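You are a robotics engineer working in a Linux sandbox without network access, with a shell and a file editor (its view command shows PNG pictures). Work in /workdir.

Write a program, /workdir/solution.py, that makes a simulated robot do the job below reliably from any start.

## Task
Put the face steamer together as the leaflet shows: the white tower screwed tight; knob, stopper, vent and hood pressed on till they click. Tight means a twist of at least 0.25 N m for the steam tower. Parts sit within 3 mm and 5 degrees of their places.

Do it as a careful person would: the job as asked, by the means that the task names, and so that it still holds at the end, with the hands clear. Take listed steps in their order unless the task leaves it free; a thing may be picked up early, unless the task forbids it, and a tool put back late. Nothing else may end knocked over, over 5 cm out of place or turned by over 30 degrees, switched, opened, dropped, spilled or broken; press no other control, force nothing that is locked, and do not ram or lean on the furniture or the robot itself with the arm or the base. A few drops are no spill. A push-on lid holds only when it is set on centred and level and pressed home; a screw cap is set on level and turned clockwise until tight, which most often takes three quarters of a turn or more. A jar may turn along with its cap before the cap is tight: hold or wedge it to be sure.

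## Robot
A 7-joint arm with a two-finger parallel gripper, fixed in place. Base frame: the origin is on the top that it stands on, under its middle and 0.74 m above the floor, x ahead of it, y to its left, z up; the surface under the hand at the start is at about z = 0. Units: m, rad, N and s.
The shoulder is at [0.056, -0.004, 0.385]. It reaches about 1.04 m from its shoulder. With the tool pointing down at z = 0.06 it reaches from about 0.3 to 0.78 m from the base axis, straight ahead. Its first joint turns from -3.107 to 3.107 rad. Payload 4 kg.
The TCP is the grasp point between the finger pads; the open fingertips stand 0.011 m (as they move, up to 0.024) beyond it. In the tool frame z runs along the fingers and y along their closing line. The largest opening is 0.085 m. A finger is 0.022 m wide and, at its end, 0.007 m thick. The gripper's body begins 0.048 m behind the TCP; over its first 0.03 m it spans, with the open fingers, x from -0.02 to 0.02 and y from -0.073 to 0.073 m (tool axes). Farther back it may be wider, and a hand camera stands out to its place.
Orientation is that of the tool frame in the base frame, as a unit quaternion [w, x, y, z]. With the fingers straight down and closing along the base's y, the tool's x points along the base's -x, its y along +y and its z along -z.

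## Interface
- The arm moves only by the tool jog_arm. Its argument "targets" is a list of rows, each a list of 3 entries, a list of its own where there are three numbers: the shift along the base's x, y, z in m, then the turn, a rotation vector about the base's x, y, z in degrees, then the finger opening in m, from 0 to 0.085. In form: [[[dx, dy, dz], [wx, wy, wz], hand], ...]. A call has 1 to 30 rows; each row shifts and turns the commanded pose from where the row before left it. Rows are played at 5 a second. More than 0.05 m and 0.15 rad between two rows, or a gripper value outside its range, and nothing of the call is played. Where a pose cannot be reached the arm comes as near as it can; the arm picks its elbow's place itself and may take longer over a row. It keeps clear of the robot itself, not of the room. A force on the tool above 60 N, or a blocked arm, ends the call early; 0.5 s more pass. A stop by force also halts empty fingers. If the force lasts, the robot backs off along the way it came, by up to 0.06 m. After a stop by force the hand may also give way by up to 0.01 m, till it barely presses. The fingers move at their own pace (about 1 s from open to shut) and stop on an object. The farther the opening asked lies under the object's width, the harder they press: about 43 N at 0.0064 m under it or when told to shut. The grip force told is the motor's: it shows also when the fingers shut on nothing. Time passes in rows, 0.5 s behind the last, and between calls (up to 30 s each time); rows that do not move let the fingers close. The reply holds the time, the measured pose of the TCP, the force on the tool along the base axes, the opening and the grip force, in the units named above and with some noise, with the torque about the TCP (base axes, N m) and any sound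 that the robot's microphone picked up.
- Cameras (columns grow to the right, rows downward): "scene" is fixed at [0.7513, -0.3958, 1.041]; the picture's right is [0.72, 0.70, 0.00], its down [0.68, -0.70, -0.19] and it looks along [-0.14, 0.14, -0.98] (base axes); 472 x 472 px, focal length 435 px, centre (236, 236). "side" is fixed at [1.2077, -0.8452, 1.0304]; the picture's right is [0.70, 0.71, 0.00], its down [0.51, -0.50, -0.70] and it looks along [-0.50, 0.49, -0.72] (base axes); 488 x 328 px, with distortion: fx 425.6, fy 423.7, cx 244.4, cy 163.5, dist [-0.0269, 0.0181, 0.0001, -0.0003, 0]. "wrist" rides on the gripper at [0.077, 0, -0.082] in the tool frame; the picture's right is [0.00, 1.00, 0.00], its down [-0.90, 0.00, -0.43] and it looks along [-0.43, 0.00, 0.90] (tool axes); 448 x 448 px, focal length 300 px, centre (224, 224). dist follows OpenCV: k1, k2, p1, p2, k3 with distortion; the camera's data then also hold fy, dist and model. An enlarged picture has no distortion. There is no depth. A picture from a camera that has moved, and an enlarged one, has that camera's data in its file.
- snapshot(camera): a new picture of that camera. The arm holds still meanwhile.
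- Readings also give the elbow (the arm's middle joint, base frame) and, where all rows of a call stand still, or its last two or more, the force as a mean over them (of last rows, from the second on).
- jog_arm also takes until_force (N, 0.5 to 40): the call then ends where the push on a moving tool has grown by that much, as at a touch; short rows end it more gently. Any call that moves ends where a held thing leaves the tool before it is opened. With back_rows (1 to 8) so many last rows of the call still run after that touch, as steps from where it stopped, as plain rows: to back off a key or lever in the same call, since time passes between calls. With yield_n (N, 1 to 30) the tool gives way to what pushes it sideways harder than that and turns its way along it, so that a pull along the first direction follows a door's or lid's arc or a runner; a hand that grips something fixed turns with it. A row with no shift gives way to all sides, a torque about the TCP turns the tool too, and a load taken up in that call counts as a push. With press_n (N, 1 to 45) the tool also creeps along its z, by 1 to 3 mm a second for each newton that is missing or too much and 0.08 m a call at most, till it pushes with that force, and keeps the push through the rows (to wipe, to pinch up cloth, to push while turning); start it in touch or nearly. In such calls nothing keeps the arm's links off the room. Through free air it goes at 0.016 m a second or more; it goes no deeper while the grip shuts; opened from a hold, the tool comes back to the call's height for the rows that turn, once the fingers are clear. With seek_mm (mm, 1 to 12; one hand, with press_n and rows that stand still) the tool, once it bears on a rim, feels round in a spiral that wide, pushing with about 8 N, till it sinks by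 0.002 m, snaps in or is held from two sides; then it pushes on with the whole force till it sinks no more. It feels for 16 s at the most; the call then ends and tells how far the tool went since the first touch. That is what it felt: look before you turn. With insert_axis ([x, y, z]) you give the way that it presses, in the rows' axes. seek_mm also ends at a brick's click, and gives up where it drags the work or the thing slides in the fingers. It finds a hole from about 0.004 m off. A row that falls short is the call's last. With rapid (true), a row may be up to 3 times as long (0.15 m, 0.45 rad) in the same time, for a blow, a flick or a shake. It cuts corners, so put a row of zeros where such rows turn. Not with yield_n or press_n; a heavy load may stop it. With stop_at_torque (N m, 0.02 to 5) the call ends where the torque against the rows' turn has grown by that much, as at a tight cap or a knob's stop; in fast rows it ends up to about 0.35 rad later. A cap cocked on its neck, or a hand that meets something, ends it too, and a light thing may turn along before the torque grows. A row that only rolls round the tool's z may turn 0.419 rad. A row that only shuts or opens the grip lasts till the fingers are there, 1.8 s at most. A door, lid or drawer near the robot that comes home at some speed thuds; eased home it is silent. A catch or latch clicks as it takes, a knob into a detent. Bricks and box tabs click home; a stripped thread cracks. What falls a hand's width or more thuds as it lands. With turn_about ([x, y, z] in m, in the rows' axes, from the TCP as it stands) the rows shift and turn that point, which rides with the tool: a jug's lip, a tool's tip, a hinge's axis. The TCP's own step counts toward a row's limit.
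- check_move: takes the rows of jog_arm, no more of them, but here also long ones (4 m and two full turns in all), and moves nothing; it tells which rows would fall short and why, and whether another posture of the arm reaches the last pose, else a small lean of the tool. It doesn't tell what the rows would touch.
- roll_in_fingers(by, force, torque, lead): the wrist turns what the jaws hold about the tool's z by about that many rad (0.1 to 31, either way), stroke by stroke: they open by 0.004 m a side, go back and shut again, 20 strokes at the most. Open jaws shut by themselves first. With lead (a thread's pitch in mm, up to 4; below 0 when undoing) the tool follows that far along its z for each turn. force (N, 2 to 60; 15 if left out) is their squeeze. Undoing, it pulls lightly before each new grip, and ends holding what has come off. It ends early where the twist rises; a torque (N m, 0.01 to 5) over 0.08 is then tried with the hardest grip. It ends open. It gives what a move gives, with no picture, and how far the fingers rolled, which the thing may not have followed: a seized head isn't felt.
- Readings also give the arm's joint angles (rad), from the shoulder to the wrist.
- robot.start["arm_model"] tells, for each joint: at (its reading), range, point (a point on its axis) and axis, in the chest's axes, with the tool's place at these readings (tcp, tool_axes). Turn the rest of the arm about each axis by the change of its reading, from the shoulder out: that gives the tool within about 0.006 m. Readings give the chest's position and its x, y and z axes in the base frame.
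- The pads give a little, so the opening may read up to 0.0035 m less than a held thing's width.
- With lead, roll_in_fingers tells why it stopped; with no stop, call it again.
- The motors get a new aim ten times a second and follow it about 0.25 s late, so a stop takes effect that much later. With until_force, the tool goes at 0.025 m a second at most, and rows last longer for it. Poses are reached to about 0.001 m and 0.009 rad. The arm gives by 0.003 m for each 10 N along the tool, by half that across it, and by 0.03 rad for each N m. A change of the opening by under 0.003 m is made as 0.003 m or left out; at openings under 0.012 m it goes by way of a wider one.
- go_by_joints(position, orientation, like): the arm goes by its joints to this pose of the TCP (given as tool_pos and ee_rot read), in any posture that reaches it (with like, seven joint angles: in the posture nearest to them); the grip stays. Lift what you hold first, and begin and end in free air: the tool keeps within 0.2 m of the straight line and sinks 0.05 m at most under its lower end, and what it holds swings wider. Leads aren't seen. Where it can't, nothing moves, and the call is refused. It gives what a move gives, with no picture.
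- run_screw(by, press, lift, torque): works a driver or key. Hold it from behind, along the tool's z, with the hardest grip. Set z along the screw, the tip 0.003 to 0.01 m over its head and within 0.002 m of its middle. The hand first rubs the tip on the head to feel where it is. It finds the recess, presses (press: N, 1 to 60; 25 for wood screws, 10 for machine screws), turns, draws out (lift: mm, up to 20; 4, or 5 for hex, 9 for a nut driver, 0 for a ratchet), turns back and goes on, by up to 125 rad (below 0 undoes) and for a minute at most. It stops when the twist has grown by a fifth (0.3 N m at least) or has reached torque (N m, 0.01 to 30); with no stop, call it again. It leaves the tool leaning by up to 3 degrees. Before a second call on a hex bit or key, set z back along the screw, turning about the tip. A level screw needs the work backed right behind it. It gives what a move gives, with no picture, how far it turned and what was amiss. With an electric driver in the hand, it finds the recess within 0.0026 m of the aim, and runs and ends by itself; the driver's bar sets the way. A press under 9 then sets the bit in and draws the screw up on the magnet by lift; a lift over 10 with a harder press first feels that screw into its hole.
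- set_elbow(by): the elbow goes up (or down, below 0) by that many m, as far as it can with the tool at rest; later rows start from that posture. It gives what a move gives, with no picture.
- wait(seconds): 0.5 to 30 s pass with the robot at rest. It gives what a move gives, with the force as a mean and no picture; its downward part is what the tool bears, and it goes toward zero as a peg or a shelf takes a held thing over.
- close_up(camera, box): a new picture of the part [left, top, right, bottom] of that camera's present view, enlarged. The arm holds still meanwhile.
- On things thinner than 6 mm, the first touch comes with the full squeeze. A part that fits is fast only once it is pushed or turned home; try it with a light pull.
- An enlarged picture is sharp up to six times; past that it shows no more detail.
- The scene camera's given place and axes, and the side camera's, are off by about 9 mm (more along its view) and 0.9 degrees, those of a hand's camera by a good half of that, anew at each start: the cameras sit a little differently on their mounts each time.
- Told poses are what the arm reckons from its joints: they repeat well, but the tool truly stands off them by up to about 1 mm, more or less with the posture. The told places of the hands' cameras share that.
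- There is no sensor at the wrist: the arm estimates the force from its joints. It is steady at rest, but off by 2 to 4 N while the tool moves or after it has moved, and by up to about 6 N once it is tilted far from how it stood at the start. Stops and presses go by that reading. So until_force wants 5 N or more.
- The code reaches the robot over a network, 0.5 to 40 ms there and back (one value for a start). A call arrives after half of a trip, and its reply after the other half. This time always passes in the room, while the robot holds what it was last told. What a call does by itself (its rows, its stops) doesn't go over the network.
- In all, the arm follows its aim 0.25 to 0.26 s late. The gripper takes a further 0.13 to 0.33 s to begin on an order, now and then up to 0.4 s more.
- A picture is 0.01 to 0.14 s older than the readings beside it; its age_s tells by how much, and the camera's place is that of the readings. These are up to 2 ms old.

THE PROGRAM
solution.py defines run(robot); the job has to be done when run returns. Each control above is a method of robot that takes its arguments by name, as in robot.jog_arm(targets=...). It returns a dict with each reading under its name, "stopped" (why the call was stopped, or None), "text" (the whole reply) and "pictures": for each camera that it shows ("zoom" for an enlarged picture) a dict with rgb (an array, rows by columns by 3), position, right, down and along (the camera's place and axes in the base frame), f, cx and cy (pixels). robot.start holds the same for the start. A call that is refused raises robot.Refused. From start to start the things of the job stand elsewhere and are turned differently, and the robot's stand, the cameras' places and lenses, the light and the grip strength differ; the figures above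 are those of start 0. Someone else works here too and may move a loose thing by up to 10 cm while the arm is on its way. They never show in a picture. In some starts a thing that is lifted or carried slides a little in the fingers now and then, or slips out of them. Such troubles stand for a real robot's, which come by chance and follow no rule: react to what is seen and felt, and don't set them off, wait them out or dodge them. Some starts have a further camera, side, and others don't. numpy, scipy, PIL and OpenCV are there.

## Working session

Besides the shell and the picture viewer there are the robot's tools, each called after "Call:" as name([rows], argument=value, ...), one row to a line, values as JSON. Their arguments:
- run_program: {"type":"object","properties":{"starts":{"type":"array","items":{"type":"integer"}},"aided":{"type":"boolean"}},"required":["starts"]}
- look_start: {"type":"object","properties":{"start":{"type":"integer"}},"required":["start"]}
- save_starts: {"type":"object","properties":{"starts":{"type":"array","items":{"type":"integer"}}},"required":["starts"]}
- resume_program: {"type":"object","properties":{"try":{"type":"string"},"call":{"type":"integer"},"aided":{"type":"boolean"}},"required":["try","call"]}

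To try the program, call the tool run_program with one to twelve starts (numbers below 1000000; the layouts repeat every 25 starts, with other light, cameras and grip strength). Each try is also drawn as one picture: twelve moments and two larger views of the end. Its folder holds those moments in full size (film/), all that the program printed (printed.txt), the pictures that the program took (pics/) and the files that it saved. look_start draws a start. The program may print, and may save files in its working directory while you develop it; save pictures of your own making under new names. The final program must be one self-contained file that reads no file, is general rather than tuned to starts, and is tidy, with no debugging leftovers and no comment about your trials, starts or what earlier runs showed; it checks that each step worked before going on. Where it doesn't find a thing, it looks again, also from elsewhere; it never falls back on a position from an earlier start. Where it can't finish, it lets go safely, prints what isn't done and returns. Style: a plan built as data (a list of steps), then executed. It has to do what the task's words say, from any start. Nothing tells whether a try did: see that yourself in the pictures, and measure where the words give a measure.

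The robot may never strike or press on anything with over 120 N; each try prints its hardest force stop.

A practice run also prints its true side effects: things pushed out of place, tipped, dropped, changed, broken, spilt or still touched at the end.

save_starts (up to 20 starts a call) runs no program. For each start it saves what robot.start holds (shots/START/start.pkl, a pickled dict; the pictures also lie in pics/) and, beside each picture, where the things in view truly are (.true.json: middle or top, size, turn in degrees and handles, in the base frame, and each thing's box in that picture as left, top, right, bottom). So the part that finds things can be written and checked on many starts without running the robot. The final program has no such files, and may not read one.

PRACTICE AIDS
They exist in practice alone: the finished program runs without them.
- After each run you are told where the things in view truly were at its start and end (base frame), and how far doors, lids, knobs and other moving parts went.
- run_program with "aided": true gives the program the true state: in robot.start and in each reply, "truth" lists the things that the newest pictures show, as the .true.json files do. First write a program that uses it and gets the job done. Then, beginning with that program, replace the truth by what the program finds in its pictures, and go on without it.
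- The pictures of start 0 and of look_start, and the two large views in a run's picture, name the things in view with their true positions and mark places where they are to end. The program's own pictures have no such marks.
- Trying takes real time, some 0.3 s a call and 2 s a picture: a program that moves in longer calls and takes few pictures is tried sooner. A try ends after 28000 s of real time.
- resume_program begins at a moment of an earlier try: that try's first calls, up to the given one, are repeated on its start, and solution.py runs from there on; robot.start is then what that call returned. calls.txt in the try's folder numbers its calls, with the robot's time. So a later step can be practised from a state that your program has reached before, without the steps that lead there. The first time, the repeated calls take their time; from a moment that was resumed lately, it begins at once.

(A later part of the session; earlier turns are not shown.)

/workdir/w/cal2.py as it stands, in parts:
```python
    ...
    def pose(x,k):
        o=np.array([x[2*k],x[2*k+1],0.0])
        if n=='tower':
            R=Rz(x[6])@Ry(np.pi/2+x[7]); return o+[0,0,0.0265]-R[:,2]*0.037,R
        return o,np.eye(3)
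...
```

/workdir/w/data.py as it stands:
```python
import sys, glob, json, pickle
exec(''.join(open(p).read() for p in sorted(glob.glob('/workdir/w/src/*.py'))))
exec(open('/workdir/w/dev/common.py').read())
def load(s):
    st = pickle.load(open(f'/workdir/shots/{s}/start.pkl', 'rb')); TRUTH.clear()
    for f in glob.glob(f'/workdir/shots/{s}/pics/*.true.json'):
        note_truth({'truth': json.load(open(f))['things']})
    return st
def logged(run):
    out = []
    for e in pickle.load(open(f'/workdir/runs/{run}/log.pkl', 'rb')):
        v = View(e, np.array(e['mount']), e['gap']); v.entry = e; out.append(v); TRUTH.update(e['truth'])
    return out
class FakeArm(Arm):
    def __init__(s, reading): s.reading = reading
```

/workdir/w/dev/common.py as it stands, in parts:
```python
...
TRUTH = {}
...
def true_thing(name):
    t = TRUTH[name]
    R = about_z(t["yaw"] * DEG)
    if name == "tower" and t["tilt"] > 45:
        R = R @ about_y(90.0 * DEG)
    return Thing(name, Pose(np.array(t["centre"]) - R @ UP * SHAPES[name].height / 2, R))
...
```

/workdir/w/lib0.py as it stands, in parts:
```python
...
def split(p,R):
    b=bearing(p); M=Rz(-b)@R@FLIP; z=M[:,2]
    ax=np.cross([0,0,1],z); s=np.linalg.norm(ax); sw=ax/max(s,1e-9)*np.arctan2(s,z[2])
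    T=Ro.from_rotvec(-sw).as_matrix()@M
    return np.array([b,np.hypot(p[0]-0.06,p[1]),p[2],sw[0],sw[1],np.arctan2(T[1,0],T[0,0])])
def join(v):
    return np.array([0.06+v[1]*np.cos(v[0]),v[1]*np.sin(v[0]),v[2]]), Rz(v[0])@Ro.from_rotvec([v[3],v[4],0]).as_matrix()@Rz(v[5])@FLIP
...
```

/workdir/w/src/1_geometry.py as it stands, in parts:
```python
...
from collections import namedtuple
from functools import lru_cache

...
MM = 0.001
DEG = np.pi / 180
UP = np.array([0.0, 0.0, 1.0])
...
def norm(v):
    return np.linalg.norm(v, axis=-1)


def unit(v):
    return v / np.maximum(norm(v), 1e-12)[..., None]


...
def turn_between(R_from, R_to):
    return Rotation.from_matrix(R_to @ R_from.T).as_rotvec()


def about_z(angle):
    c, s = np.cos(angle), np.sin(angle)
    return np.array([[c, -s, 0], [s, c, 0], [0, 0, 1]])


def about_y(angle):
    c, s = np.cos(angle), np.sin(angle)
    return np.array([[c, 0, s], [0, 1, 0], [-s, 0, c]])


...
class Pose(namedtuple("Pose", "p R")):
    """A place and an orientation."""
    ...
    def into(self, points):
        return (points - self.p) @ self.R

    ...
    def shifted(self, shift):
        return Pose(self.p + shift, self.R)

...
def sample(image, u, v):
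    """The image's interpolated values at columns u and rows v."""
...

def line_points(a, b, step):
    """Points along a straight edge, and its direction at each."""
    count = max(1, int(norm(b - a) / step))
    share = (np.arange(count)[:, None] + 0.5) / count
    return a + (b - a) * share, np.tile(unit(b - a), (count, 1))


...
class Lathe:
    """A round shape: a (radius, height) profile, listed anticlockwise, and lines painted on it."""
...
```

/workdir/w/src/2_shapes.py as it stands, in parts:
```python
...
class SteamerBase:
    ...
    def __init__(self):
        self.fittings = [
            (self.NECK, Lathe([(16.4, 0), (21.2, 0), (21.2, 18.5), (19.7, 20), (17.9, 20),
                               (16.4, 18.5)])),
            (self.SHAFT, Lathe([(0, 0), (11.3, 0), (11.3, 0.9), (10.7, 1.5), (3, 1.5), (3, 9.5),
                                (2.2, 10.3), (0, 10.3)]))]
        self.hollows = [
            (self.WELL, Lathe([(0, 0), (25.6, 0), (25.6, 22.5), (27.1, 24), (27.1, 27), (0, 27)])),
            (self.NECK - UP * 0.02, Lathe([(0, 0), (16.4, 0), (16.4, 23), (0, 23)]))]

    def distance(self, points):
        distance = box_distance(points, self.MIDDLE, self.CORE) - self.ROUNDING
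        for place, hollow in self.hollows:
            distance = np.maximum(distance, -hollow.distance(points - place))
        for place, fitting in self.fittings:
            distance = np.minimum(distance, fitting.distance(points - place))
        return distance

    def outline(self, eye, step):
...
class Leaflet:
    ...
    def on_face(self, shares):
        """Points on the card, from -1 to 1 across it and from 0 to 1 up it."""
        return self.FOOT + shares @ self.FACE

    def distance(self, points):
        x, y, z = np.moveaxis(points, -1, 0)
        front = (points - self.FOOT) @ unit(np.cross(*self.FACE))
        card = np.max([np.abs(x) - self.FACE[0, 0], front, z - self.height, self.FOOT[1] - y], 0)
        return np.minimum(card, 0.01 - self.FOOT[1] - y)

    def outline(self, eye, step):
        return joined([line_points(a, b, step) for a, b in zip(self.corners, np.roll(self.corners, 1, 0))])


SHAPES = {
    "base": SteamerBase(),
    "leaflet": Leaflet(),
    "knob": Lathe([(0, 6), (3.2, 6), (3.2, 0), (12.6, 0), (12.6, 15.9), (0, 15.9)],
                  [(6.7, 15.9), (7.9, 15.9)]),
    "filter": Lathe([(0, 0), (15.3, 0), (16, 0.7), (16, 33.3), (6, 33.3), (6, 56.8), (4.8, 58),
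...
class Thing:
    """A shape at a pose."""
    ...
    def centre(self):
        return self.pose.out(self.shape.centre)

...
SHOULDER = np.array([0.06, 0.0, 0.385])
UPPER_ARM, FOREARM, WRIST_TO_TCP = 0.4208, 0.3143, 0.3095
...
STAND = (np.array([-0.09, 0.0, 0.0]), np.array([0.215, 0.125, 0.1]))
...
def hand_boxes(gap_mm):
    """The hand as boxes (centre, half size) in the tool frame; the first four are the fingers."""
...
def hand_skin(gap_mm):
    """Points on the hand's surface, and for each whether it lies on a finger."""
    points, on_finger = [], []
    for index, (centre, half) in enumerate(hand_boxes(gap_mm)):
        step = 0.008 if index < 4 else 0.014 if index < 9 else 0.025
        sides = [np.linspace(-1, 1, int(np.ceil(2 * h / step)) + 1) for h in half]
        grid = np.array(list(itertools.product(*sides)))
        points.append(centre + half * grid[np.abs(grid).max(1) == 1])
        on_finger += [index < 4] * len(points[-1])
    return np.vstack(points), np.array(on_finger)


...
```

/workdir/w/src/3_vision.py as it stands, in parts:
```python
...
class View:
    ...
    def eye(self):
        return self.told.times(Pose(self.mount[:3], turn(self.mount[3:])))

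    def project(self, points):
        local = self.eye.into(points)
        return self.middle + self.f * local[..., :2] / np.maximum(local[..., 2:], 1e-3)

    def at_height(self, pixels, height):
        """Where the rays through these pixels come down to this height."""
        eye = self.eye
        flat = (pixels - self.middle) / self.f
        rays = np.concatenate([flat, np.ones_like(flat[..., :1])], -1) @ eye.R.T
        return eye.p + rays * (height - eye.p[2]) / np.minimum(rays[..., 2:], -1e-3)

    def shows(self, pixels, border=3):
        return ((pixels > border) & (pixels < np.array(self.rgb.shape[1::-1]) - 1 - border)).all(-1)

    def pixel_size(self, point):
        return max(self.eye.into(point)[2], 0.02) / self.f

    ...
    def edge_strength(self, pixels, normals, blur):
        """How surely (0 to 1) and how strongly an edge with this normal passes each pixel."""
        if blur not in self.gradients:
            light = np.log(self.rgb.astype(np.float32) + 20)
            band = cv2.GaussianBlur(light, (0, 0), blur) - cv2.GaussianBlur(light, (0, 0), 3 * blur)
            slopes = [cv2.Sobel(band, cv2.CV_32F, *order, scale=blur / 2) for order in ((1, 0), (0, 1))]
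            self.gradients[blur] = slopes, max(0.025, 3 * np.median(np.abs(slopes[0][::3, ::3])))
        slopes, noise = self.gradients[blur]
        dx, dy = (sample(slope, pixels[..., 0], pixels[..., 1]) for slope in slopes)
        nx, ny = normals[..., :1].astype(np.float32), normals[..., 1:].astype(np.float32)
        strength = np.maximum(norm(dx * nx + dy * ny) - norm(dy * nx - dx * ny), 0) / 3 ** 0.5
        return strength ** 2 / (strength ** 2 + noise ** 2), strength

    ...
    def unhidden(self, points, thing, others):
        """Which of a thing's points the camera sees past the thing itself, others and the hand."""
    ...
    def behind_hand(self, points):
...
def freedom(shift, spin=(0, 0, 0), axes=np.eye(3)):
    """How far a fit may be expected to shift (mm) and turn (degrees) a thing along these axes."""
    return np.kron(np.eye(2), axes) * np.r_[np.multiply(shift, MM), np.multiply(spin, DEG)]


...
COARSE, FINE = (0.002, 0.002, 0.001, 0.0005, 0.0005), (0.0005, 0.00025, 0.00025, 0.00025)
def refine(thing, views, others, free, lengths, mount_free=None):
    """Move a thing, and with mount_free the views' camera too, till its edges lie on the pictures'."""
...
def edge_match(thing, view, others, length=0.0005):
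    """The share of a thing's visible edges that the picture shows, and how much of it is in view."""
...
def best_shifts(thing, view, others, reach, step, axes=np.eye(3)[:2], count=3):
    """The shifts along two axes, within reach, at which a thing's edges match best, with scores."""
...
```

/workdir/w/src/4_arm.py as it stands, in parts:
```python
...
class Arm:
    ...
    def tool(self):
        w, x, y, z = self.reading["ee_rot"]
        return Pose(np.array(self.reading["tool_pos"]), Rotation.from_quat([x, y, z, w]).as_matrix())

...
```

View /workdir/start0/pics/000_scene.png

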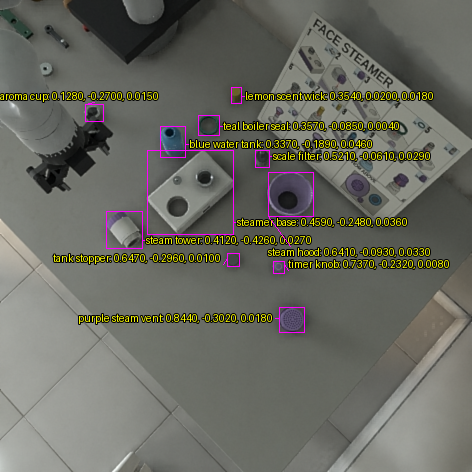

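```bash
cd /workdir; cat > w/t.py <<'E'
exec(open('/workdir/w/data.py').read())
rows=[]
for s in (0,2,10):
    vs=logged(f'028_start{s}')
    rows.append(np.hstack([v.rgb for v in vs[1:5]]))
cv2.imwrite('w/a.png',np.vstack(rows)[...,::-1])
for k,v in TRUTH.items(): print(k,v)
E
python3 w/t.py
```

```text
base {'name': 'steamer base', 'centre': [0.329, -0.062, 0.036], 'size': [0.184, 0.112, 0.072], 'yaw': 74.0, 'tilt': 0, 'foot_top_z': [0.0, 0.072]}
filter {'name': 'scale filter', 'centre': [0.265, -0.387, 0.029], 'size': [0.032, 0.032, 0.058], 'yaw': 7.0, 'tilt': 0, 'foot_top_z': [0.0, 0.058]}
seal {'name': 'teal boiler seal', 'centre': [0.263, -0.287, 0.004], 'size': [0.054, 0.054, 0.008], 'yaw': 131.0, 'tilt': 0, 'foot_top_z': [0.0, 0.008]}
cup {'name': 'aroma cup', 'centre': [0.417, -0.212, 0.015], 'size': [0.04, 0.04, 0.03], 'yaw': 42.0, 'tilt': 0, 'foot_top_z': [0.0, 0.03]}
wick {'name': 'lemon scent wick', 'centre': [0.453, -0.279, 0.018], 'size': [0.025, 0.025, 0.036], 'yaw': 127.0, 'tilt': 0, 'foot_top_z': [0.0, 0.036]}
tank {'name': 'blue water tank', 'centre': [0.64, -0.178, 0.046], 'size': [0.05, 0.05, 0.092], 'yaw': 79.0, 'tilt': 0, 'foot_top_z': [0.0, 0.092]}
knob {'name': 'timer knob', 'centre': [0.488, -0.085, 0.008], 'size': [0.026, 0.026, 0.016], 'yaw': -55.0, 'tilt': 0, 'foot_top_z': [0.0, 0.016]}
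tower {'name': 'steam tower', 'centre': [0.487, -0.4, 0.027], 'size': [0.054, 0.054, 0.074], 'yaw': -41.0, 'tilt': 91, 'foot_top_z': [-0.001, 0.054]}
vent {'name': 'purple steam vent', 'centre': [0.586, -0.389, 0.018], 'size': [0.058, 0.058, 0.035], 'yaw': -167.0, 'tilt': 0, 'foot_top_z': [0.0, 0.035]}
hood {'name': 'steam hood', 'centre': [0.645, -0.061, 0.033], 'size': [0.106, 0.106, 0.066], 'yaw': -82.0, 'tilt': 0, 'foot_top_z': [0.0, 0.066]}
stopper {'name': 'tank stopper', 'centre': [0.807, -0.257, 0.01], 'size': [0.03, 0.03, 0.02], 'yaw': -34.0, 'tilt': 0, 'foot_top_z': [0.0, 0.02]}
leaflet {'name': 'steamer leaflet', 'centre': [0.645, 0.112, 0.133], 'size': [0.42, 0.193, 0.265], 'yaw': 0.0, 'tilt': 0, 'foot_top_z': [0.0, 0.265]}
```

View /workdir/w/a.png

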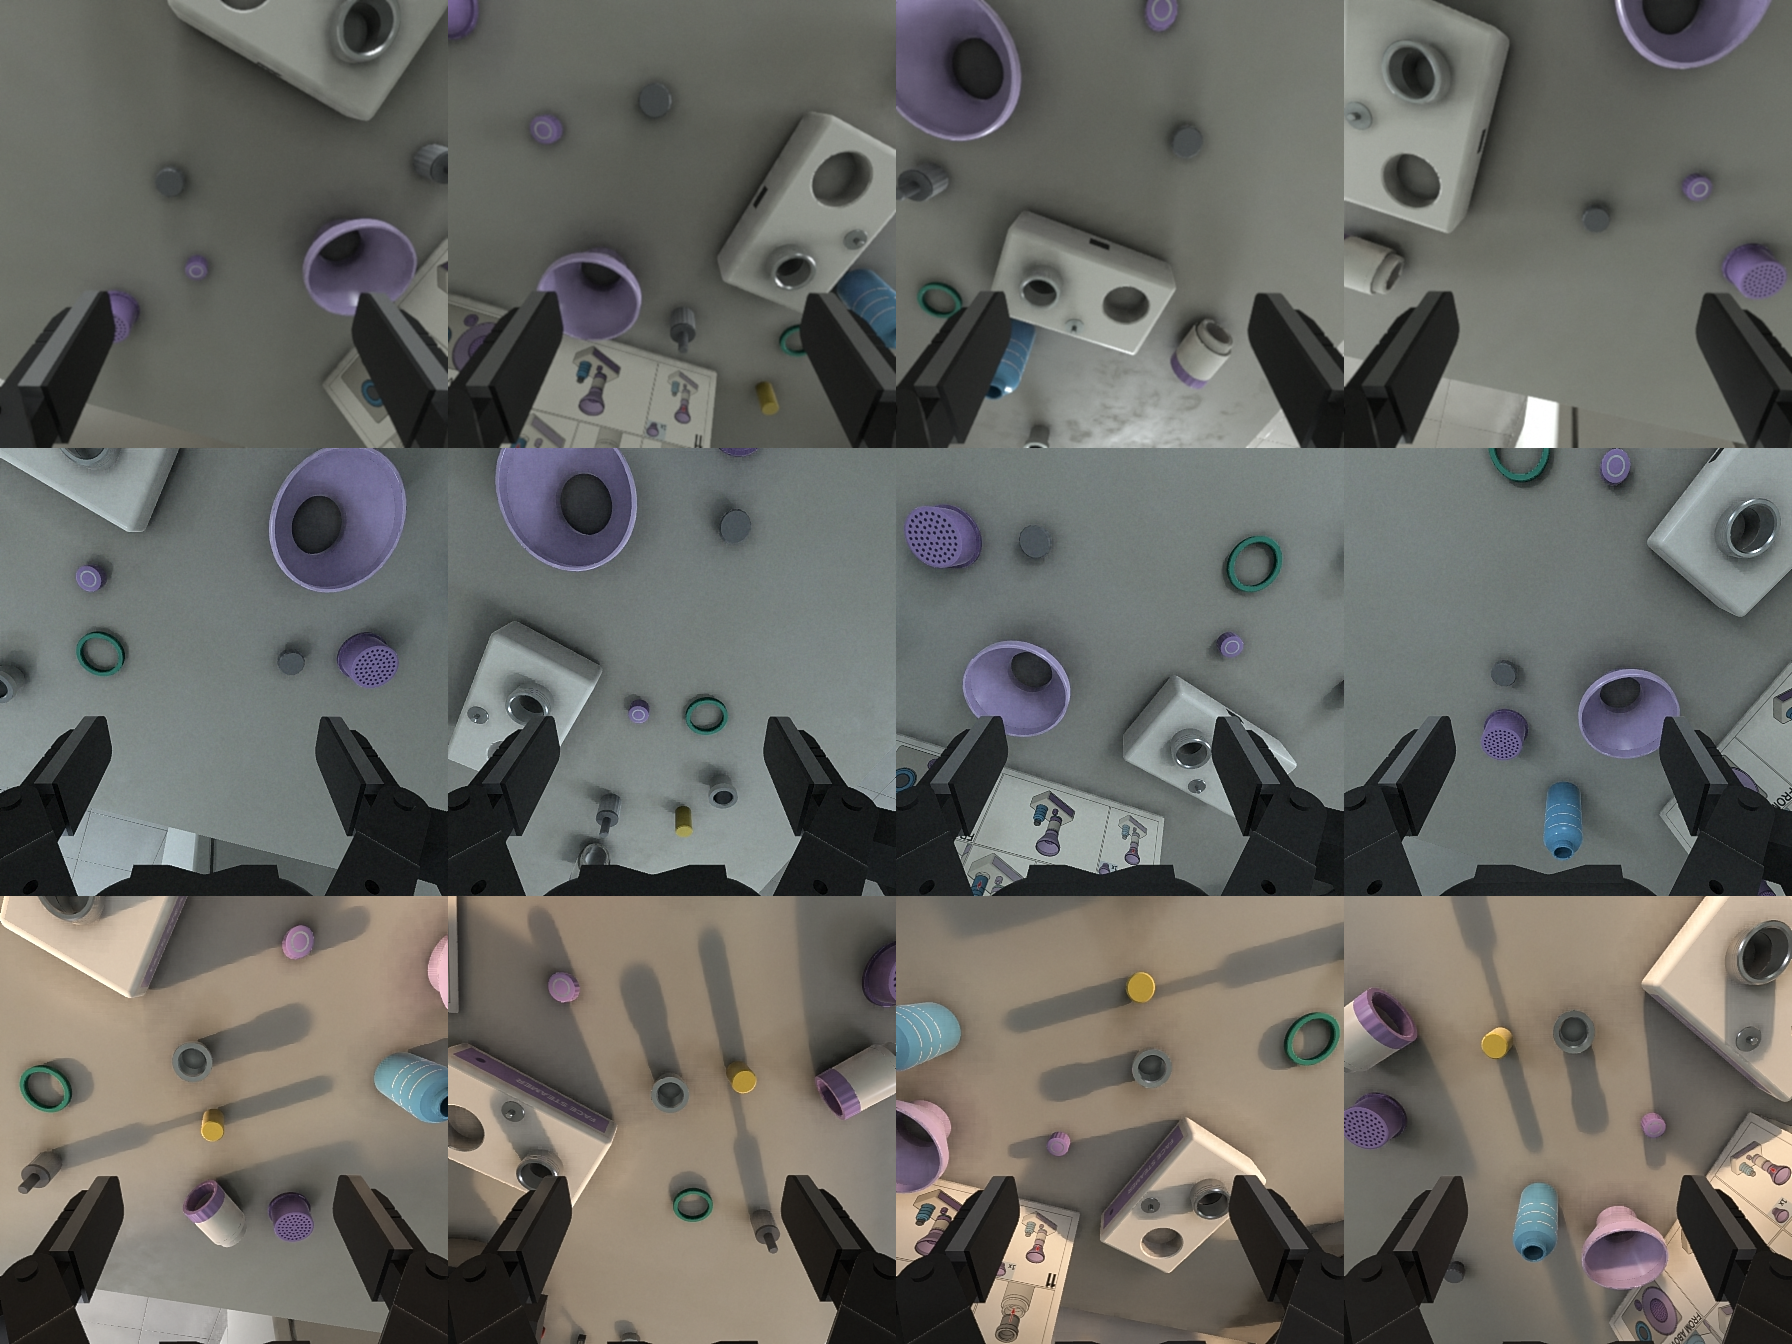

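```bash
cd /workdir; cat > w/t.py <<'E'
exec(open('/workdir/w/data.py').read())
import collections
S=(0,2,3,5,6,8,10,12,16,17,18,19)
out=collections.defaultdict(list)
for s in S:
    TRUTH.clear(); vs=logged(f'028_start{s}')
    for v in vs[1:5]:
        TR=dict(TRUTH); TRUTH.update(v.entry['truth'])
        things=[true_thing(n) for n in SHAPES if n in TRUTH]
        light=np.log(cv2.GaussianBlur(v.rgb.astype(np.float32),(0,0),0.8)+10)
        ch=np.dstack([light[...,0]-light[...,1],light[...,2]-light[...,1],light.mean(2)])
        ch-=np.median(ch[:300].reshape(-1,3),0)
        for t in things:
            if t.name in('leaflet','base'): continue
            e,sh=edge_match(t,v,things,0.002)
            pts=t.pose.out(t.shape.skin); ok=v.unhidden(pts,t,things)&v.shows(v.project(pts))
            if v.shows(v.project(pts)).mean()<0.95 or v.behind_hand(pts).mean()>0.1 or ok.sum()<10: continue
            refine(t,[v],things,freedom((10,10,5),(0,0,5)),(0.004,0.002,0.002,0.001,0.001))
            pts=t.pose.out(t.shape.skin); ok=v.unhidden(pts,t,things)
            if t.name=='tower':
                for nm,m in(('band',t.shape.skin[:,2]<0.015),('tower',t.shape.skin[:,2]>0.018)):
                    if (ok&m).sum()>5:
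                        px=v.project(pts[ok&m]); out[nm].append(np.r_[s,np.median(sample(ch,px[:,0],px[:,1]),0),edge_match(t,v,things)[0]])
            else:
                px=v.project(pts[ok]); out[t.name].append(np.r_[s,np.median(sample(ch,px[:,0],px[:,1]),0),edge_match(t,v,things)[0]])
for k,a in out.items():
    a=np.array(a); a[:,1:3]=np.c_[np.hypot(a[:,1],a[:,2]),np.arctan2(a[:,2],a[:,1])/DEG%360]
    print(k,len(a),'sat',np.percentile(a[:,1],[0,10,50,90,100]).round(2),'hue',np.percentile(a[:,2],[0,10,50,90,100]).round(),'lum',np.percentile(a[:,3],[0,50,100]).round(2),'edge',np.percentile(a[:,4],[0,10,50,100]).round(2))
E
python3 w/t.py
```

```text
knob 33 sat [0.06 0.23 0.26 0.3  0.32] hue [63. 66. 68. 71. 73.] lum [-0.51 -0.18 -0.05] edge [0.15 0.52 0.67 0.81]
stopper 28 sat [0.03 0.04 0.05 0.06 0.12] hue [ 96. 103. 112. 118. 129.] lum [-0.77 -0.35 -0.25] edge [0.37 0.44 0.64 0.85]
filter 28 sat [0.02 0.03 0.04 0.05 0.06] hue [ 97. 103. 112. 122. 133.] lum [-0.59 -0.4  -0.29] edge [0.26 0.33 0.69 0.88]
wick 21 sat [0.27 0.35 0.39 0.42 0.47] hue [279. 281. 282. 283. 284.] lum [-0.34 -0.2  -0.05] edge [0.23 0.5  0.77 0.86]
band 16 sat [0.21 0.24 0.28 0.32 0.33] hue [64. 66. 69. 70. 71.] lum [-0.64 -0.14  0.1 ] edge [0.51 0.62 0.73 0.89]
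tower 16 sat [0.   0.01 0.01 0.02 0.08] hue [ 49.  51.  86. 119. 333.] lum [-0.09  0.13  0.33] edge [0.51 0.62 0.73 0.89]
vent 24 sat [0.32 0.33 0.35 0.37 0.37] hue [67. 67. 69. 70. 78.] lum [-0.51 -0.25 -0.  ] edge [0.33 0.61 0.73 0.83]
seal 13 sat [0.27 0.28 0.38 0.46 0.47] hue [188. 188. 189. 190. 191.] lum [-0.59 -0.52 -0.3 ] edge [0.59 0.61 0.8  0.88]
cup 14 sat [0.01 0.01 0.03 0.14 0.14] hue [118. 121. 133. 148. 151.] lum [-0.48 -0.29  0.06] edge [0.36 0.53 0.66 0.82]
hood 14 sat [0.22 0.24 0.27 0.29 0.29] hue [65. 71. 72. 73. 74.] lum [-0.19 -0.08  0.09] edge [0.41 0.61 0.65 0.79]
tank 25 sat [0.27 0.27 0.31 0.37 0.43] hue [143. 144. 146. 148. 155.] lum [-0.42 -0.21 -0.  ] edge [0.4  0.49 0.7  0.78]
```

```bash
cd /workdir; python3 - <<'E'
import re
p='w/src/2_shapes.py'; s=open(p).read()
s=s.replace('''            (self.NECK - UP * 0.02, Lathe([(0, 0), (16.4, 0), (16.4, 23), (0, 23)]))]
''','''            (self.NECK - UP * 0.024, Lathe([(0, 0), (16.4, 0), (16.4, 27), (0, 27)]))]
        self.skin = self.MIDDLE + (self.CORE + self.ROUNDING) * box_surface((9, 6, 3))
''')
s=s.replace('''        sides = [np.linspace(-1, 1, int(np.ceil(2 * h / step)) + 1) for h in half]
        grid = np.array(list(itertools.product(*sides)))
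        points.append(centre + half * grid[np.abs(grid).max(1) == 1])
''','''        points.append(centre + half * box_surface(np.ceil(2 * half / step).astype(int) + 1))
''')
open(p,'w').write(s)
p='w/src/1_geometry.py'; s=open(p).read()
s=s.replace('''def line_points(''','''def box_surface(counts):
    """Points on the box from -1 to 1, so many along each axis."""
    grid = np.array(list(itertools.product(*(np.linspace(-1, 1, count) for count in counts))))
    return grid[np.abs(grid).max(1) == 1]


def line_points(''')
open(p,'w').write(s)
p='w/src/3_vision.py'; s=open(p).read()
s=s.replace('''    def project(self, points):''','''    @cached_property
    def light(self):
        return np.log(self.rgb.astype(np.float32) + 20)

    @cached_property
    def colours(self):
        """Redness, blueness and brightness, each against the picture's usual one."""
        red, green, blue = cv2.split(cv2.GaussianBlur(self.light, (0, 0), 0.8))
        colours = np.dstack([red - green, blue - green, (red + green + blue) / 3])
        return colours - np.median(colours[:2 * len(colours) // 3], (0, 1))

    @cached_property
    def detail(self):
        """How surely (0 to 1) each pixel lies at an edge or in a pattern."""
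        band = norm(cv2.GaussianBlur(self.light, (0, 0), 1) - cv2.GaussianBlur(self.light, (0, 0), 2.5))
        return band ** 2 / (band ** 2 + max(0.03, 4 * np.median(band)) ** 2)

    def read(self, image, points):
        """An image's values where these points show; 0 outside the picture."""
        pixels = self.project(points)
        return (sample(image, pixels[..., 0], pixels[..., 1]).T * self.shows(pixels).T).T

    def uncovered(self, bodies):
        """An image that is 0 where these bodies, each given by its corners, show, and else 1."""
        image = np.ones(self.rgb.shape[:2], np.float32)
        for corners in bodies:
            corners = corners[self.eye.into(corners)[:, 2] > 0.02]
            if len(corners) > 2:
                pixels = self.project(corners).clip(-9999, 9999).astype(np.int32)
                cv2.fillConvexPoly(image, cv2.convexHull(pixels), 0)
        return image

    def project(self, points):''')
s=s.replace('''            light = np.log(self.rgb.astype(np.float32) + 20)
            band = cv2.GaussianBlur(light, (0, 0), blur) - cv2.GaussianBlur(light, (0, 0), 3 * blur)
''','''            band = (cv2.GaussianBlur(self.light, (0, 0), blur)
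                    - cv2.GaussianBlur(self.light, (0, 0), 3 * blur))
''')
open(p,'w').write(s)
p='w/src/1_geometry.py'; s=open(p).read()
s=s.replace('from functools import lru_cache','from functools import cached_property, lru_cache')
open(p,'w').write(s)
E
python3 --version
cat > w/src/3b_detect.py <<'E'


# ------------------------------------------------------------------------------------- detection

# Redness and blueness of the paints, and the tilts (degrees) at which things rest, usual one first.
PURPLE, YELLOW, TEAL, BLUE = (0.1, 0.26), (0.08, -0.36), (-0.34, -0.05), (-0.24, 0.16)
WHITE, GREY = (0.0, 0.0), (-0.015, 0.035)
Looks = namedtuple("Looks", "paint tilts")
LOOKS = {
    "base": Looks(WHITE, (0,)),
    "hood": Looks(PURPLE, (0, 66, 180)),
    "tank": Looks(BLUE, (0, 90, 180)),
    "vent": Looks(PURPLE, (0, 97, 180)),
    "tower": Looks(PURPLE, (90, 0, 180)),
    "seal": Looks(TEAL, (0, 90)),
    "wick": Looks(YELLOW, (0, 90)),
    "knob": Looks(PURPLE, (0, 90, 180)),
    "filter": Looks(GREY, (0, 90, 115)),
    "cup": Looks(GREY, (0, 80, 180)),
    "stopper": Looks(GREY, (0, 64, 90, 180)),
}
TOWER_BAND = 0.0164  # the tower is white above this height
ROUGH = freedom((10, 10, 4), (0, 0, 10))


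def like_paint(colours, paint):
    return np.exp(-(norm(colours[..., :2] - paint) / (0.12 + 0.2 * norm(paint))) ** 2)


def colour_match(thing, view, others):
    """How well (0 to 1) the picture shows a thing's paint where the thing would be."""
    skin = thing.shape.skin[::1 + len(thing.shape.skin) // 200]
    points = thing.pose.out(skin)
    seen = view.unhidden(points, thing, others) & view.shows(view.project(points))
    white = (skin[:, 2] > TOWER_BAND) & (thing.name == "tower")
    shares = [like_paint(view.read(view.colours, points[seen & zone]), paint).mean()
              for zone, paint in ((white, WHITE), (~white, LOOKS[thing.name].paint))
              if (seen & zone).any()]
    return min(shares, default=0.0)


def hints(view, name, uncovered, count):
    """The places on the table where a picture most suggests a thing."""
    shape, paint = SHAPES[name], LOOKS[name].paint
    sign = like_paint(view.colours, paint).astype(np.float32)
    if paint == WHITE:
        sign *= np.clip(view.colours[..., 2] / 0.25, 0, 1) * (0.5 + view.detail)
    elif paint == GREY:
        sign *= view.detail * np.clip(0.5 - view.colours[..., 2] / 0.4, 0, 1)
    step = shape.radius / 5 + 0.001
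    line = np.arange(-0.7, 0.7, step)
    grid = view.at_height(view.middle, shape.centre[2]) + np.stack(np.meshgrid(line, line, 0), -1)[:, :, 0]
    sign = cv2.GaussianBlur(view.read(sign * uncovered, grid), (0, 0), 0.7 * shape.radius / step)
    peaks = (sign >= cv2.dilate(sign, np.ones((7, 7)))) & (sign > max(0.03, 0.25 * sign.max()))
    return grid[peaks][np.argsort(-sign[peaks])[:count]]


def resting(name, place, tilt, heading):
    """A thing that rests on the table with its middle over this place."""
    shape, R = SHAPES[name], about_z(heading) @ about_y(tilt)
    lowest = (shape.skin @ R[2]).min() if tilt else 0.0
    return Thing(name, Pose(np.r_[(place - R @ shape.centre)[:2], -lowest], R))


def likeness(thing, view, others):
    edges, share = edge_match(thing, view, others)
    return edges * colour_match(thing, view, others) * min(1, share / 0.3)


def collides(thing, others):
    skin = thing.pose.out(thing.shape.skin)
    return any(other.distance(skin).min() < -0.005 for other in others
               if other.name not in (thing.name, "leaflet"))


def candidates(view, name, places, tilts, others):
    """Poses near these places at which a picture may show a thing, with their likeness, best first."""
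    size, rough = SHAPES[name].size, []
    step = np.clip(size / 12, 0.002, 0.005)
    for place, tilt in itertools.product(places, tilts):
        turns = 36 if name == "base" else 24 if 0 < tilt < 180 else 1
        for heading in np.arange(turns) * 2 * np.pi / turns:
            thing = resting(name, place, tilt * DEG, heading)
            for score, shift in best_shifts(thing, view, [], min(size, 0.06), step, count=1):
                thing.pose = thing.pose.shifted(shift)
                rough.append((score, thing))
    rough = sorted(rough, key=lambda entry: -entry[0])[:20]
    rough = [(score * colour_match(thing, view, others), thing) for score, thing in rough
             if not collides(thing, others)]
    found = []
    for _, thing in sorted(rough, key=lambda entry: -entry[0])[:4]:
        refine(thing, [view], others, ROUGH, (step, step / 2) + COARSE[2:])
        found.append((likeness(thing, view, others), thing))
    return sorted(found, key=lambda entry: -entry[0])
E
cat > w/t.py <<'E'
exec(open('/workdir/w/data.py').read())
import collections,time
S=[int(a) for a in sys.argv[1:]]
for s in S:
    TRUTH.clear(); vs=logged(f'028_start{s}')
    for i,v in enumerate(vs[1:5]):
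        TRUTH.update(v.entry['truth']); t0=time.time()
        known=[true_thing('leaflet')] if 'leaflet' in TRUTH else []
        line=[]
        for n in LOOKS:
            bodies=[t.pose.out(t.shape.skin) for t in known]+[v.tool.out(c+(h+0.003)*box_surface((2,2,2))) for c,h in hand_boxes(85)[:9]]
            H=hints(v,n,v.uncovered(bodies),8 if LOOKS[n].paint==GREY else 2)
            c=candidates(v,n,H,LOOKS[n].tilts[:1],known)
            T=true_thing(n) if n in TRUTH else None
            vis=0
            if T:
                pts=T.pose.out(T.shape.skin); vis=(v.shows(v.project(pts))&~v.behind_hand(pts)).mean()
            ok=[bool(T) and norm((t.centre-T.centre)[:2])<0.015 and (n not in('base','tower') or norm(turn_between(t.pose.R,T.pose.R))<0.2) for _,t in c]
            good=max([sc for (sc,_),o in zip(c,ok) if o],default=0); bad=max([sc for (sc,_),o in zip(c,ok) if not o],default=0)
            if vis>0.6 or bad>0.25: line.append(f"{n}({vis:.1f}) {good:.2f}"+(f"/!{bad:.2f}" if bad>0.25 else ''))
            if good>0.35: known.append(c[ok.index(True)][1])
        print(s,i,round(time.time()-t0,1),' '.join(line))
E
python3 w/t.py 0 2 3 10
```

```text
Python 3.13.15
0 0 2.4 base(0.5) 0.52/!0.48 hood(0.9) 0.57 knob(1.0) 0.60 filter(0.9) 0.65/!0.32 cup(0.0) 0.00/!0.34 stopper(1.0) 0.59/!0.28
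0 1 2.0 base(0.9) 0.67/!0.37 hood(0.9) 0.51 tank(0.8) 0.31 wick(1.0) 0.52 knob(1.0) 0.65 filter(1.0) 0.71/!0.35 cup(0.0) 0.00/!0.35 stopper(1.0) 0.62/!0.30
0 2 2.0 base(0.9) 0.00/!0.31 hood(0.8) 0.49 tower(1.0) 0.47 seal(0.7) 0.44 knob(0.9) 0.64 filter(1.0) 0.59/!0.41 cup(0.0) 0.00/!0.66 stopper(1.0) 0.52/!0.59
0 3 2.5 base(0.9) 0.62/!0.32 vent(1.0) 0.00/!0.46 tower(0.7) 0.00/!0.27 knob(1.0) 0.59/!0.51 filter(0.0) 0.00/!0.35 cup(0.0) 0.00/!0.38 stopper(1.0) 0.61/!0.32
2 0 1.9 hood(0.9) 0.63 vent(1.0) 0.56 seal(1.0) 0.21 knob(1.0) 0.54 filter(0.0) 0.00/!0.53 cup(0.6) 0.46/!0.34 stopper(1.0) 0.69/!0.51
2 1 2.3 base(0.8) 0.69/!0.39 hood(0.8) 0.65 tower(0.3) 0.00/!0.28 seal(1.0) 0.57 wick(1.0) 0.46 knob(1.0) 0.51 filter(1.0) 0.76/!0.40 cup(1.0) 0.65/!0.44 stopper(1.0) 0.51/!0.44
2 2 1.9 base(0.7) 0.75/!0.28 hood(1.0) 0.62 vent(1.0) 0.57 seal(1.0) 0.51 knob(1.0) 0.57 filter(0.0) 0.00/!0.35 cup(0.0) 0.00/!0.33 stopper(1.0) 0.44/!0.33
2 3 2.5 base(0.5) 0.55/!0.41 hood(1.0) 0.54 tank(1.0) 0.40 vent(1.0) 0.53 knob(0.9) 0.64 filter(0.0) 0.00/!0.32 cup(0.0) 0.00/!0.35 stopper(1.0) 0.62/!0.43
3 0 2.2 base(0.8) 0.66/!0.32 hood(1.0) 0.51 tank(1.0) 0.46 vent(1.0) 0.61 knob(1.0) 0.58 filter(0.0) 0.00/!0.36 cup(0.0) 0.00/!0.30 stopper(0.0) 0.00/!0.36
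3 1 2.3 base(1.0) 0.64/!0.31 tank(1.0) 0.46 seal(1.0) 0.55 wick(0.9) 0.38 knob(1.0) 0.45 filter(0.7) 0.66/!0.38 cup(0.7) 0.56/!0.27 stopper(0.0) 0.00/!0.31
3 2 2.6 base(0.9) 0.76/!0.30 tank(0.9) 0.42 vent(1.0) 0.59 tower(1.0) 0.59/!0.33 seal(1.0) 0.52 knob(1.0) 0.51 filter(0.0) 0.00/!0.38 cup(1.0) 0.58/!0.27 stopper(0.0) 0.00/!0.68
3 3 2.2 base(0.9) 0.69/!0.30 tank(1.0) 0.43 vent(1.0) 0.63 tower(0.0) 0.00/!0.25 seal(1.0) 0.54 cup(0.0) 0.00/!0.45 stopper(1.0) 0.77
10 0 1.9 base(0.3) 0.00/!0.26 tank(0.8) 0.53 vent(1.0) 0.49 tower(1.0) 0.47 seal(1.0) 0.51 wick(1.0) 0.46 knob(1.0) 0.60 filter(1.0) 0.77/!0.29 cup(1.0) 0.41/!0.43 stopper(0.0) 0.00/!0.44
10 1 2.0 base(0.8) 0.00 tower(0.8) 0.62 seal(1.0) 0.44 wick(1.0) 0.43 knob(1.0) 0.00 filter(1.0) 0.81/!0.43 cup(1.0) 0.40/!0.51 stopper(0.0) 0.00/!0.52
10 2 2.0 base(0.9) 0.61/!0.29 seal(1.0) 0.49 wick(1.0) 0.51 knob(1.0) 0.64 filter(0.0) 0.00/!0.30 cup(1.0) 0.42/!0.34 stopper(0.0) 0.00/!0.38
10 3 2.0 base(0.6) 0.00/!0.26 hood(1.0) 0.47 tank(1.0) 0.48 vent(0.9) 0.45/!0.26 tower(0.7) 0.52 wick(1.0) 0.50 knob(1.0) 0.55 filter(0.0) 0.00/!0.35 cup(1.0) 0.50/!0.41 stopper(0.9) 0.49/!0.42
```

```bash
cd /workdir; cat >> w/src/3b_detect.py <<'E'


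def leaflet_signs(view, uncovered):
    """An image of how printed and how bright each place is, and whether it can be seen."""
    pixel = view.pixel_size(view.at_height(view.middle, 0))

    def closed(image, width):
        disc = cv2.getStructuringElement(cv2.MORPH_ELLIPSE, (int(width / pixel) | 1,) * 2)
        return cv2.morphologyEx(image, cv2.MORPH_CLOSE, disc)

    return np.dstack([closed(cv2.GaussianBlur(view.detail, (0, 0), 1), 0.035),
                      closed(view.light.mean(2), 0.012), uncovered])


def find_leaflet(views, signs, centre):
    """The leaflet, as a bright, printed card that faces the middle of the work."""
    shape = SHAPES["leaflet"]
    face = shape.on_face(np.array(list(itertools.product(np.linspace(-0.85, 0.85, 8),
                                                         np.linspace(0.1, 0.9, 5)))))
    rim, along = shape.outline(None, 0.035)
    inward = 0.01 * np.cross(unit(np.cross(*shape.FACE)), along)
    offsets = np.stack(np.meshgrid(np.arange(-0.45, 0.45, 0.015), np.arange(0.2, 0.6, 0.015), 0), -1)
    poses = []
    for heading in np.arange(0, 360, 4) * DEG:
        R = about_z(heading)
        places, score = centre + offsets.reshape(-1, 3) @ R.T, 0
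        for view, image in zip(views, signs):
            card, inside, outside = (view.read(image, places[:, None] + points @ R.T)
                                     for points in (face, rim + inward, rim - inward))
            rise = np.clip((inside[..., 1] - outside[..., 1]) / 0.15, -1, 1) - 0.5 * outside[..., 0] - 0.1
            score = score + (((card[..., 0] - 0.25) * card[..., 2]).sum(1)
                             + (rise * inside[..., 2] * outside[..., 2]).sum(1))
        poses.append((score.max(), Pose(places[score.argmax()], R)))
    global POSES; POSES = poses
    leaflet = Thing("leaflet", max(poses, key=lambda entry: entry[0])[1])
    refine(leaflet, views, [], freedom((20, 20, 0), (0, 0, 5)), (0.008, 0.004, 0.004, 0.002, 0.002))
    return leaflet
E
cat > w/t.py <<'E'
exec(open('/workdir/w/data.py').read())
import time
CUBE = box_surface((2,2,2)); BALL = unit(box_surface((3,3,3)))
def robot_hulls(arm,wrist):
    tool = arm.tool
    if wrist: return [tool.out(c + (h + 0.003) * CUBE) for c, h in hand_boxes(round(arm.gap / MM))[:9]]
    chain = [SHOULDER * [1, 1, 0], SHOULDER, np.array(arm.reading['elbow']), tool.p - WRIST_TO_TCP * tool.R[:, 2], tool.p - 0.05 * tool.R[:, 2]]
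    hulls = [np.vstack([a + BALL * 0.085, b + BALL * 0.085]) for a, b in zip(chain, chain[1:])]
    hulls += [tool.out(c + (h + 0.015) * CUBE) for c, h in hand_boxes(round(arm.gap / MM))]
    return hulls + [STAND[0] + CUBE * (STAND[1] + 0.015)]
ims = []
for s in (0, 2, 3, 5, 6, 8, 10, 12, 16, 17, 18, 19):
    TRUTH.clear(); vs = logged(f'028_start{s}'); t0 = time.time()
    centre = vs[0].at_height(vs[0].middle, 0)
    maps = [leaflet_signs(v, v.uncovered(robot_hulls(FakeArm(v.entry['reading']),v.gap is not None))) for v in vs]
    out = []
    for idx in ([0], range(6)):
        L = find_leaflet([vs[i] for i in idx], [maps[i] for i in idx], centre)
        res=sorted(POSES,key=lambda r:-r[0])
        rival = next(r[0] for r in res if norm(turn_between(r[1].R, L.pose.R)) > 0.3)
        T = true_thing('leaflet').pose if 'leaflet' in TRUTH else L.pose
        out += [round(res[0][0]), round(rival), (T.into(L.pose.p)[:2] * 1000).round(), round(turn_between(T.R, L.pose.R)[2] / DEG), '|']
    print(s, *out, round(time.time() - t0, 1))
E
python3 w/t.py
```

```text
0 21 20 [20. 41.] -13 | 40 38 [19. 42.] -13 | 7.9
2 15 12 [-37.  16.] 0 | 34 21 [-157. -170.] 71 | 7.7
3 23 21 [ -0. -19.] -5 | 45 43 [  3. -11.] 0 | 7.8
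5 24 19 [0. 0.] 0 | 44 37 [0. 0.] 0 | 7.9
6 26 20 [54. 63.] 6 | 49 39 [53. 62.] 6 | 8.1
8 9 9 [-280. -188.] 27 | 22 19 [-279. -142.] 10 | 7.7
10 24 21 [20.  8.] -19 | 45 45 [-35. -11.] 0 | 8.2
12 20 17 [-37. -57.] -2 | 28 22 [-69.  41.] 38 | 8.6
16 19 14 [14. 22.] 0 | 35 31 [26. 22.] 0 | 7.7
17 19 19 [31.  9.] 4 | 38 35 [26.  7.] 6 | 8.2
18 23 15 [-39.   6.] 0 | 32 31 [2. 6.] 0 | 8.0
19 16 15 [0. 0.] 0 | 32 31 [0. 0.] 0 | 7.7
```

```bash
cd /workdir; sed -i 's/np.cross(unit(np.cross(\*shape.FACE)), along)/np.cross(along, unit(np.cross(*shape.FACE)))/' w/src/3b_detect.py; python3 w/t.py
```

```text
0 47 18 [ -5. -11.] 0 | 87 37 [ -5. -10.] 1 | 7.9
2 20 15 [-4. 24.] 0 | 29 27 [-218. -115.] 98 | 8.4
3 32 19 [-2. -6.] -1 | 69 36 [-1. -6.] -1 | 8.0
5 31 20 [0. 0.] 0 | 61 41 [0. 0.] 0 | 8.6
6 38 20 [ 8. 24.] -1 | 75 39 [ 9. 24.] -1 | 8.1
8 14 9 [12. 34.] 1 | 44 24 [10. 34.] 0 | 8.1
10 31 24 [-0. -3.] 0 | 76 48 [-0. -3.] 0 | 8.8
12 39 21 [  6. -23.] -1 | 49 30 [  9. -18.] -4 | 9.1
16 23 15 [10. 30.] 0 | 44 27 [ 9. 30.] 0 | 8.6
17 32 17 [ 5. 14.] 1 | 70 39 [ 4. 14.] 1 | 8.3
18 33 22 [-3. 14.] 0 | 59 35 [-3. 13.] 0 | 8.0
19 28 20 [0. 0.] 0 | 56 37 [0. 0.] 0 | 7.7
```

```bash
cd /workdir; sed -e 's/for s in (0, 2.*/for s in (2,):/' w/t.py > w/t4.py; cat >> w/t4.py <<'E'
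T=true_thing('leaflet'); ims=[]
for v,m in zip(vs,maps):
    im=cv2.resize(v.rgb,(448,448)) if 0 else v.rgb.copy(); im[m[...,2]==0]//=2
    for t,c in((T,(0,255,0)),(L,(255,0,0))):
        pts=t.pose.out(t.shape.outline(None,0.01)[0])
        for u,w in v.project(pts): 
            if abs(u)<999 and abs(w)<999: cv2.circle(im,(int(u),int(w)),1,c,-1)
    ims.append(np.vstack([cv2.resize(im,(300,300)),cv2.resize(np.dstack([m[...,0]*255]*3).astype(np.uint8),(300,300))]))
cv2.imwrite('w/a.png',np.hstack(ims)[...,::-1])
E
python3 w/t4.py
```

```text
2 20 15 [-4. 24.] 0 | 29 27 [-218. -115.] 98 | 7.5
```

View /workdir/w/a.png

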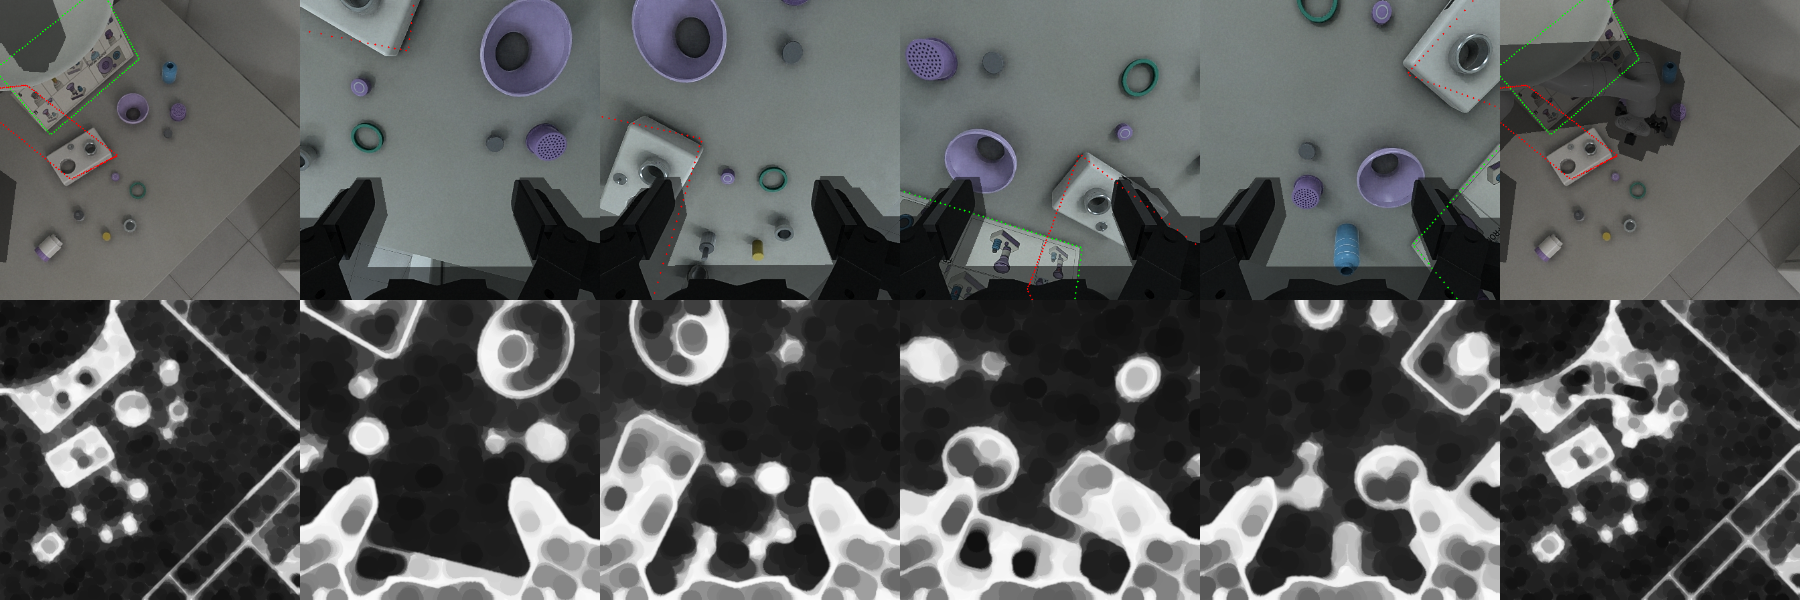

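```bash
cd /workdir; grep -h "closed" runs/0[12]*/printed.txt | cut -c1-150 | sort -u -k1,1; cat w/dev/exp13.py w/dev/exp14.py | cut -c1-220; grep -h "heard\|left\|slip" runs/*/trace.txt | sed 's/.*q\[[^]]*\]//' | sort | uniq -c | sort -rn | head
```

```text
closed t14.7 p[593.  430.5  23.2] F[2.2, -1.5, -0.6] M[0.19, 0.31, -0.01] gap0.0484 0.0  
cup closed t263.0 p[588.2 308.9  46.1] F[0.1, -1.5, -0.7] M[0.36, 0.06, 0.06] gap0.0385 48.9  
filter closed t84.0 p[756.8 123.   66.4] F[0.4, -2.0, -0.2] M[0.29, 0.1, 0.13] gap0.0117 36.6  
hood closed t429.0 p[367.3 304.3  79.6] F[1.8, -0.6, 1.0] M[0.07, 0.24, 0.16] gap0.004 52.9  
knob closed t28.6 p[298.6  66.6  27.6] F[0.7, 0.2, -0.8] M[-0.13, 0.08, 0.07] gap0.0255 54.9  
seal closed t112.4 p[593.5 430.7  21.7] F[1.3, 0.3, 0.1] M[-0.02, 0.24, 0.08] gap0.0513 0.2  
stopper closed t356.6 p[ 322.  -176.6   33.4] F[1.6, -0.2, 1.8] M[0.08, 0.21, 0.19] gap0.0288 34.6  
tank closed t334.0 p[345.  -30.5  68.6] F[0.6, -0.5, -0.6] M[0.17, 0.07, 0.24] gap0.0499 55.4  
tower closed t132.2 p[663.8 219.8  36.8] F[1.3, -1.7, -1.5] M[0.36, 0.15, 0.14] gap0.0528 49.5  
vent closed t395.6 p[582.1  -1.3  31.4] F[1.0, -1.1, -1.0] M[0.19, 0.17, 0.06] gap0.0508 55.5  
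wick closed t298.3 p[674.6 121.4  52.2] F[-1.0, 0.4, 2.1] M[0.08, -0.04, 0.04] gap0.0191 8.5  

def go(cell, name, host, where, meet, seat, push=None, squeeze=0.008):
    arm = cell.arm
    fit(cell, name, host, where, meet, meet + 0.008 - seat, squeeze); print(TRUTH[name]['foot_top_z'], 'click', arm.clicked)
    arm.feel(-UP * (cell.held.pose.p[2] - seat + 0.008), 18); bottom(cell, 'deeper')
    part = cell.held
    release(cell, 0.012, 0.03)
    if push is not None: push_top(cell, part, gap=push)

def run(robot):
    arm, cell = resumed(robot); B = SteamerBase
    try:
        arm.shift(UP * 0.04); del cell.things['filter']
        go(cell, 'stopper', 'tank', UP * 0.092, 0.120, 0.111, 0.0)
        go(cell, 'vent', 'tower', UP * 0.074, 0.152, 0.122, 0.0)
    finally:
        pickle.dump(LOG, open('log.pkl', 'wb'))

def run(robot):
    arm, cell = resumed(robot, held='hood', grip=0.0); B = SteamerBase
    try:
        for n in ('filter', 'cup', 'wick'): del cell.things[n]
        part = cell.held; vent = cell.things['vent']
        tool = Pose(vent.pose.p * [1, 1, 0] + UP * 0.178, part.pose.R).times(cell.in_hand.inverse())
        cell.travel(tool)
        v = arm.look(at=vent.centre, size=0.14); save_overlay('hood_c', v, [part, vent, cell.things['base']], cell.others()); print(TRUTH['hood'], part.centre)
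        tool = tool.shifted(-UP * 0.014); arm.move([tool]); arm.trim(tool); bottom(cell, 'over')
        arm.feel(-UP * 0.045, 6); bottom(cell, 'felt')
        save_overlay('hood_e', arm.look(at=cell.held.centre, size=0.1), [cell.held], cell.others()); print(TRUTH['hood'])
        release(cell, 0.012, 0.03)
        top = part.pose.out(UP * 0.066)
        arm.shift(UP * max(0, top[2] + 0.032 - arm.aim.p[2])); arm.grip = 0.066
        arm.move(blend(arm.aim, Pose(np.r_[top[:2], arm.aim.p[2]], arm.aim.R), 0.02))
        arm.feel(-UP * 0.06, 6); show(arm, 'top')
        save_overlay('hood_f', arm.look(), [part], cell.others())
        for f in (15, 25, 35, 44):
            arm.press(f, 6, yield_n=3); show(arm, f'push{f}')
            if arm.clicked: break
        arm.press(2, 4); arm.shift(UP * 0.04)
        report(cell, part)
    finally:
        pickle.dump(LOG, open('log.pkl', 'wb'))
      1  ['mean force: [3.7, -0.27, 19.65]', 'stopped in row 4: the held thing left the tool; the commanded pose is now the measured one']
      1  ['mean force: [-3.93, -2.0, 32.68]', 'heard: snap']
      1  ['mean force: [-2.35, -0.96, 32.54]', 'heard: snap']
      1  ['mean force: [-1.85, -0.63, 23.16]', 'heard: snap']
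      1  ['heard: snap']
```

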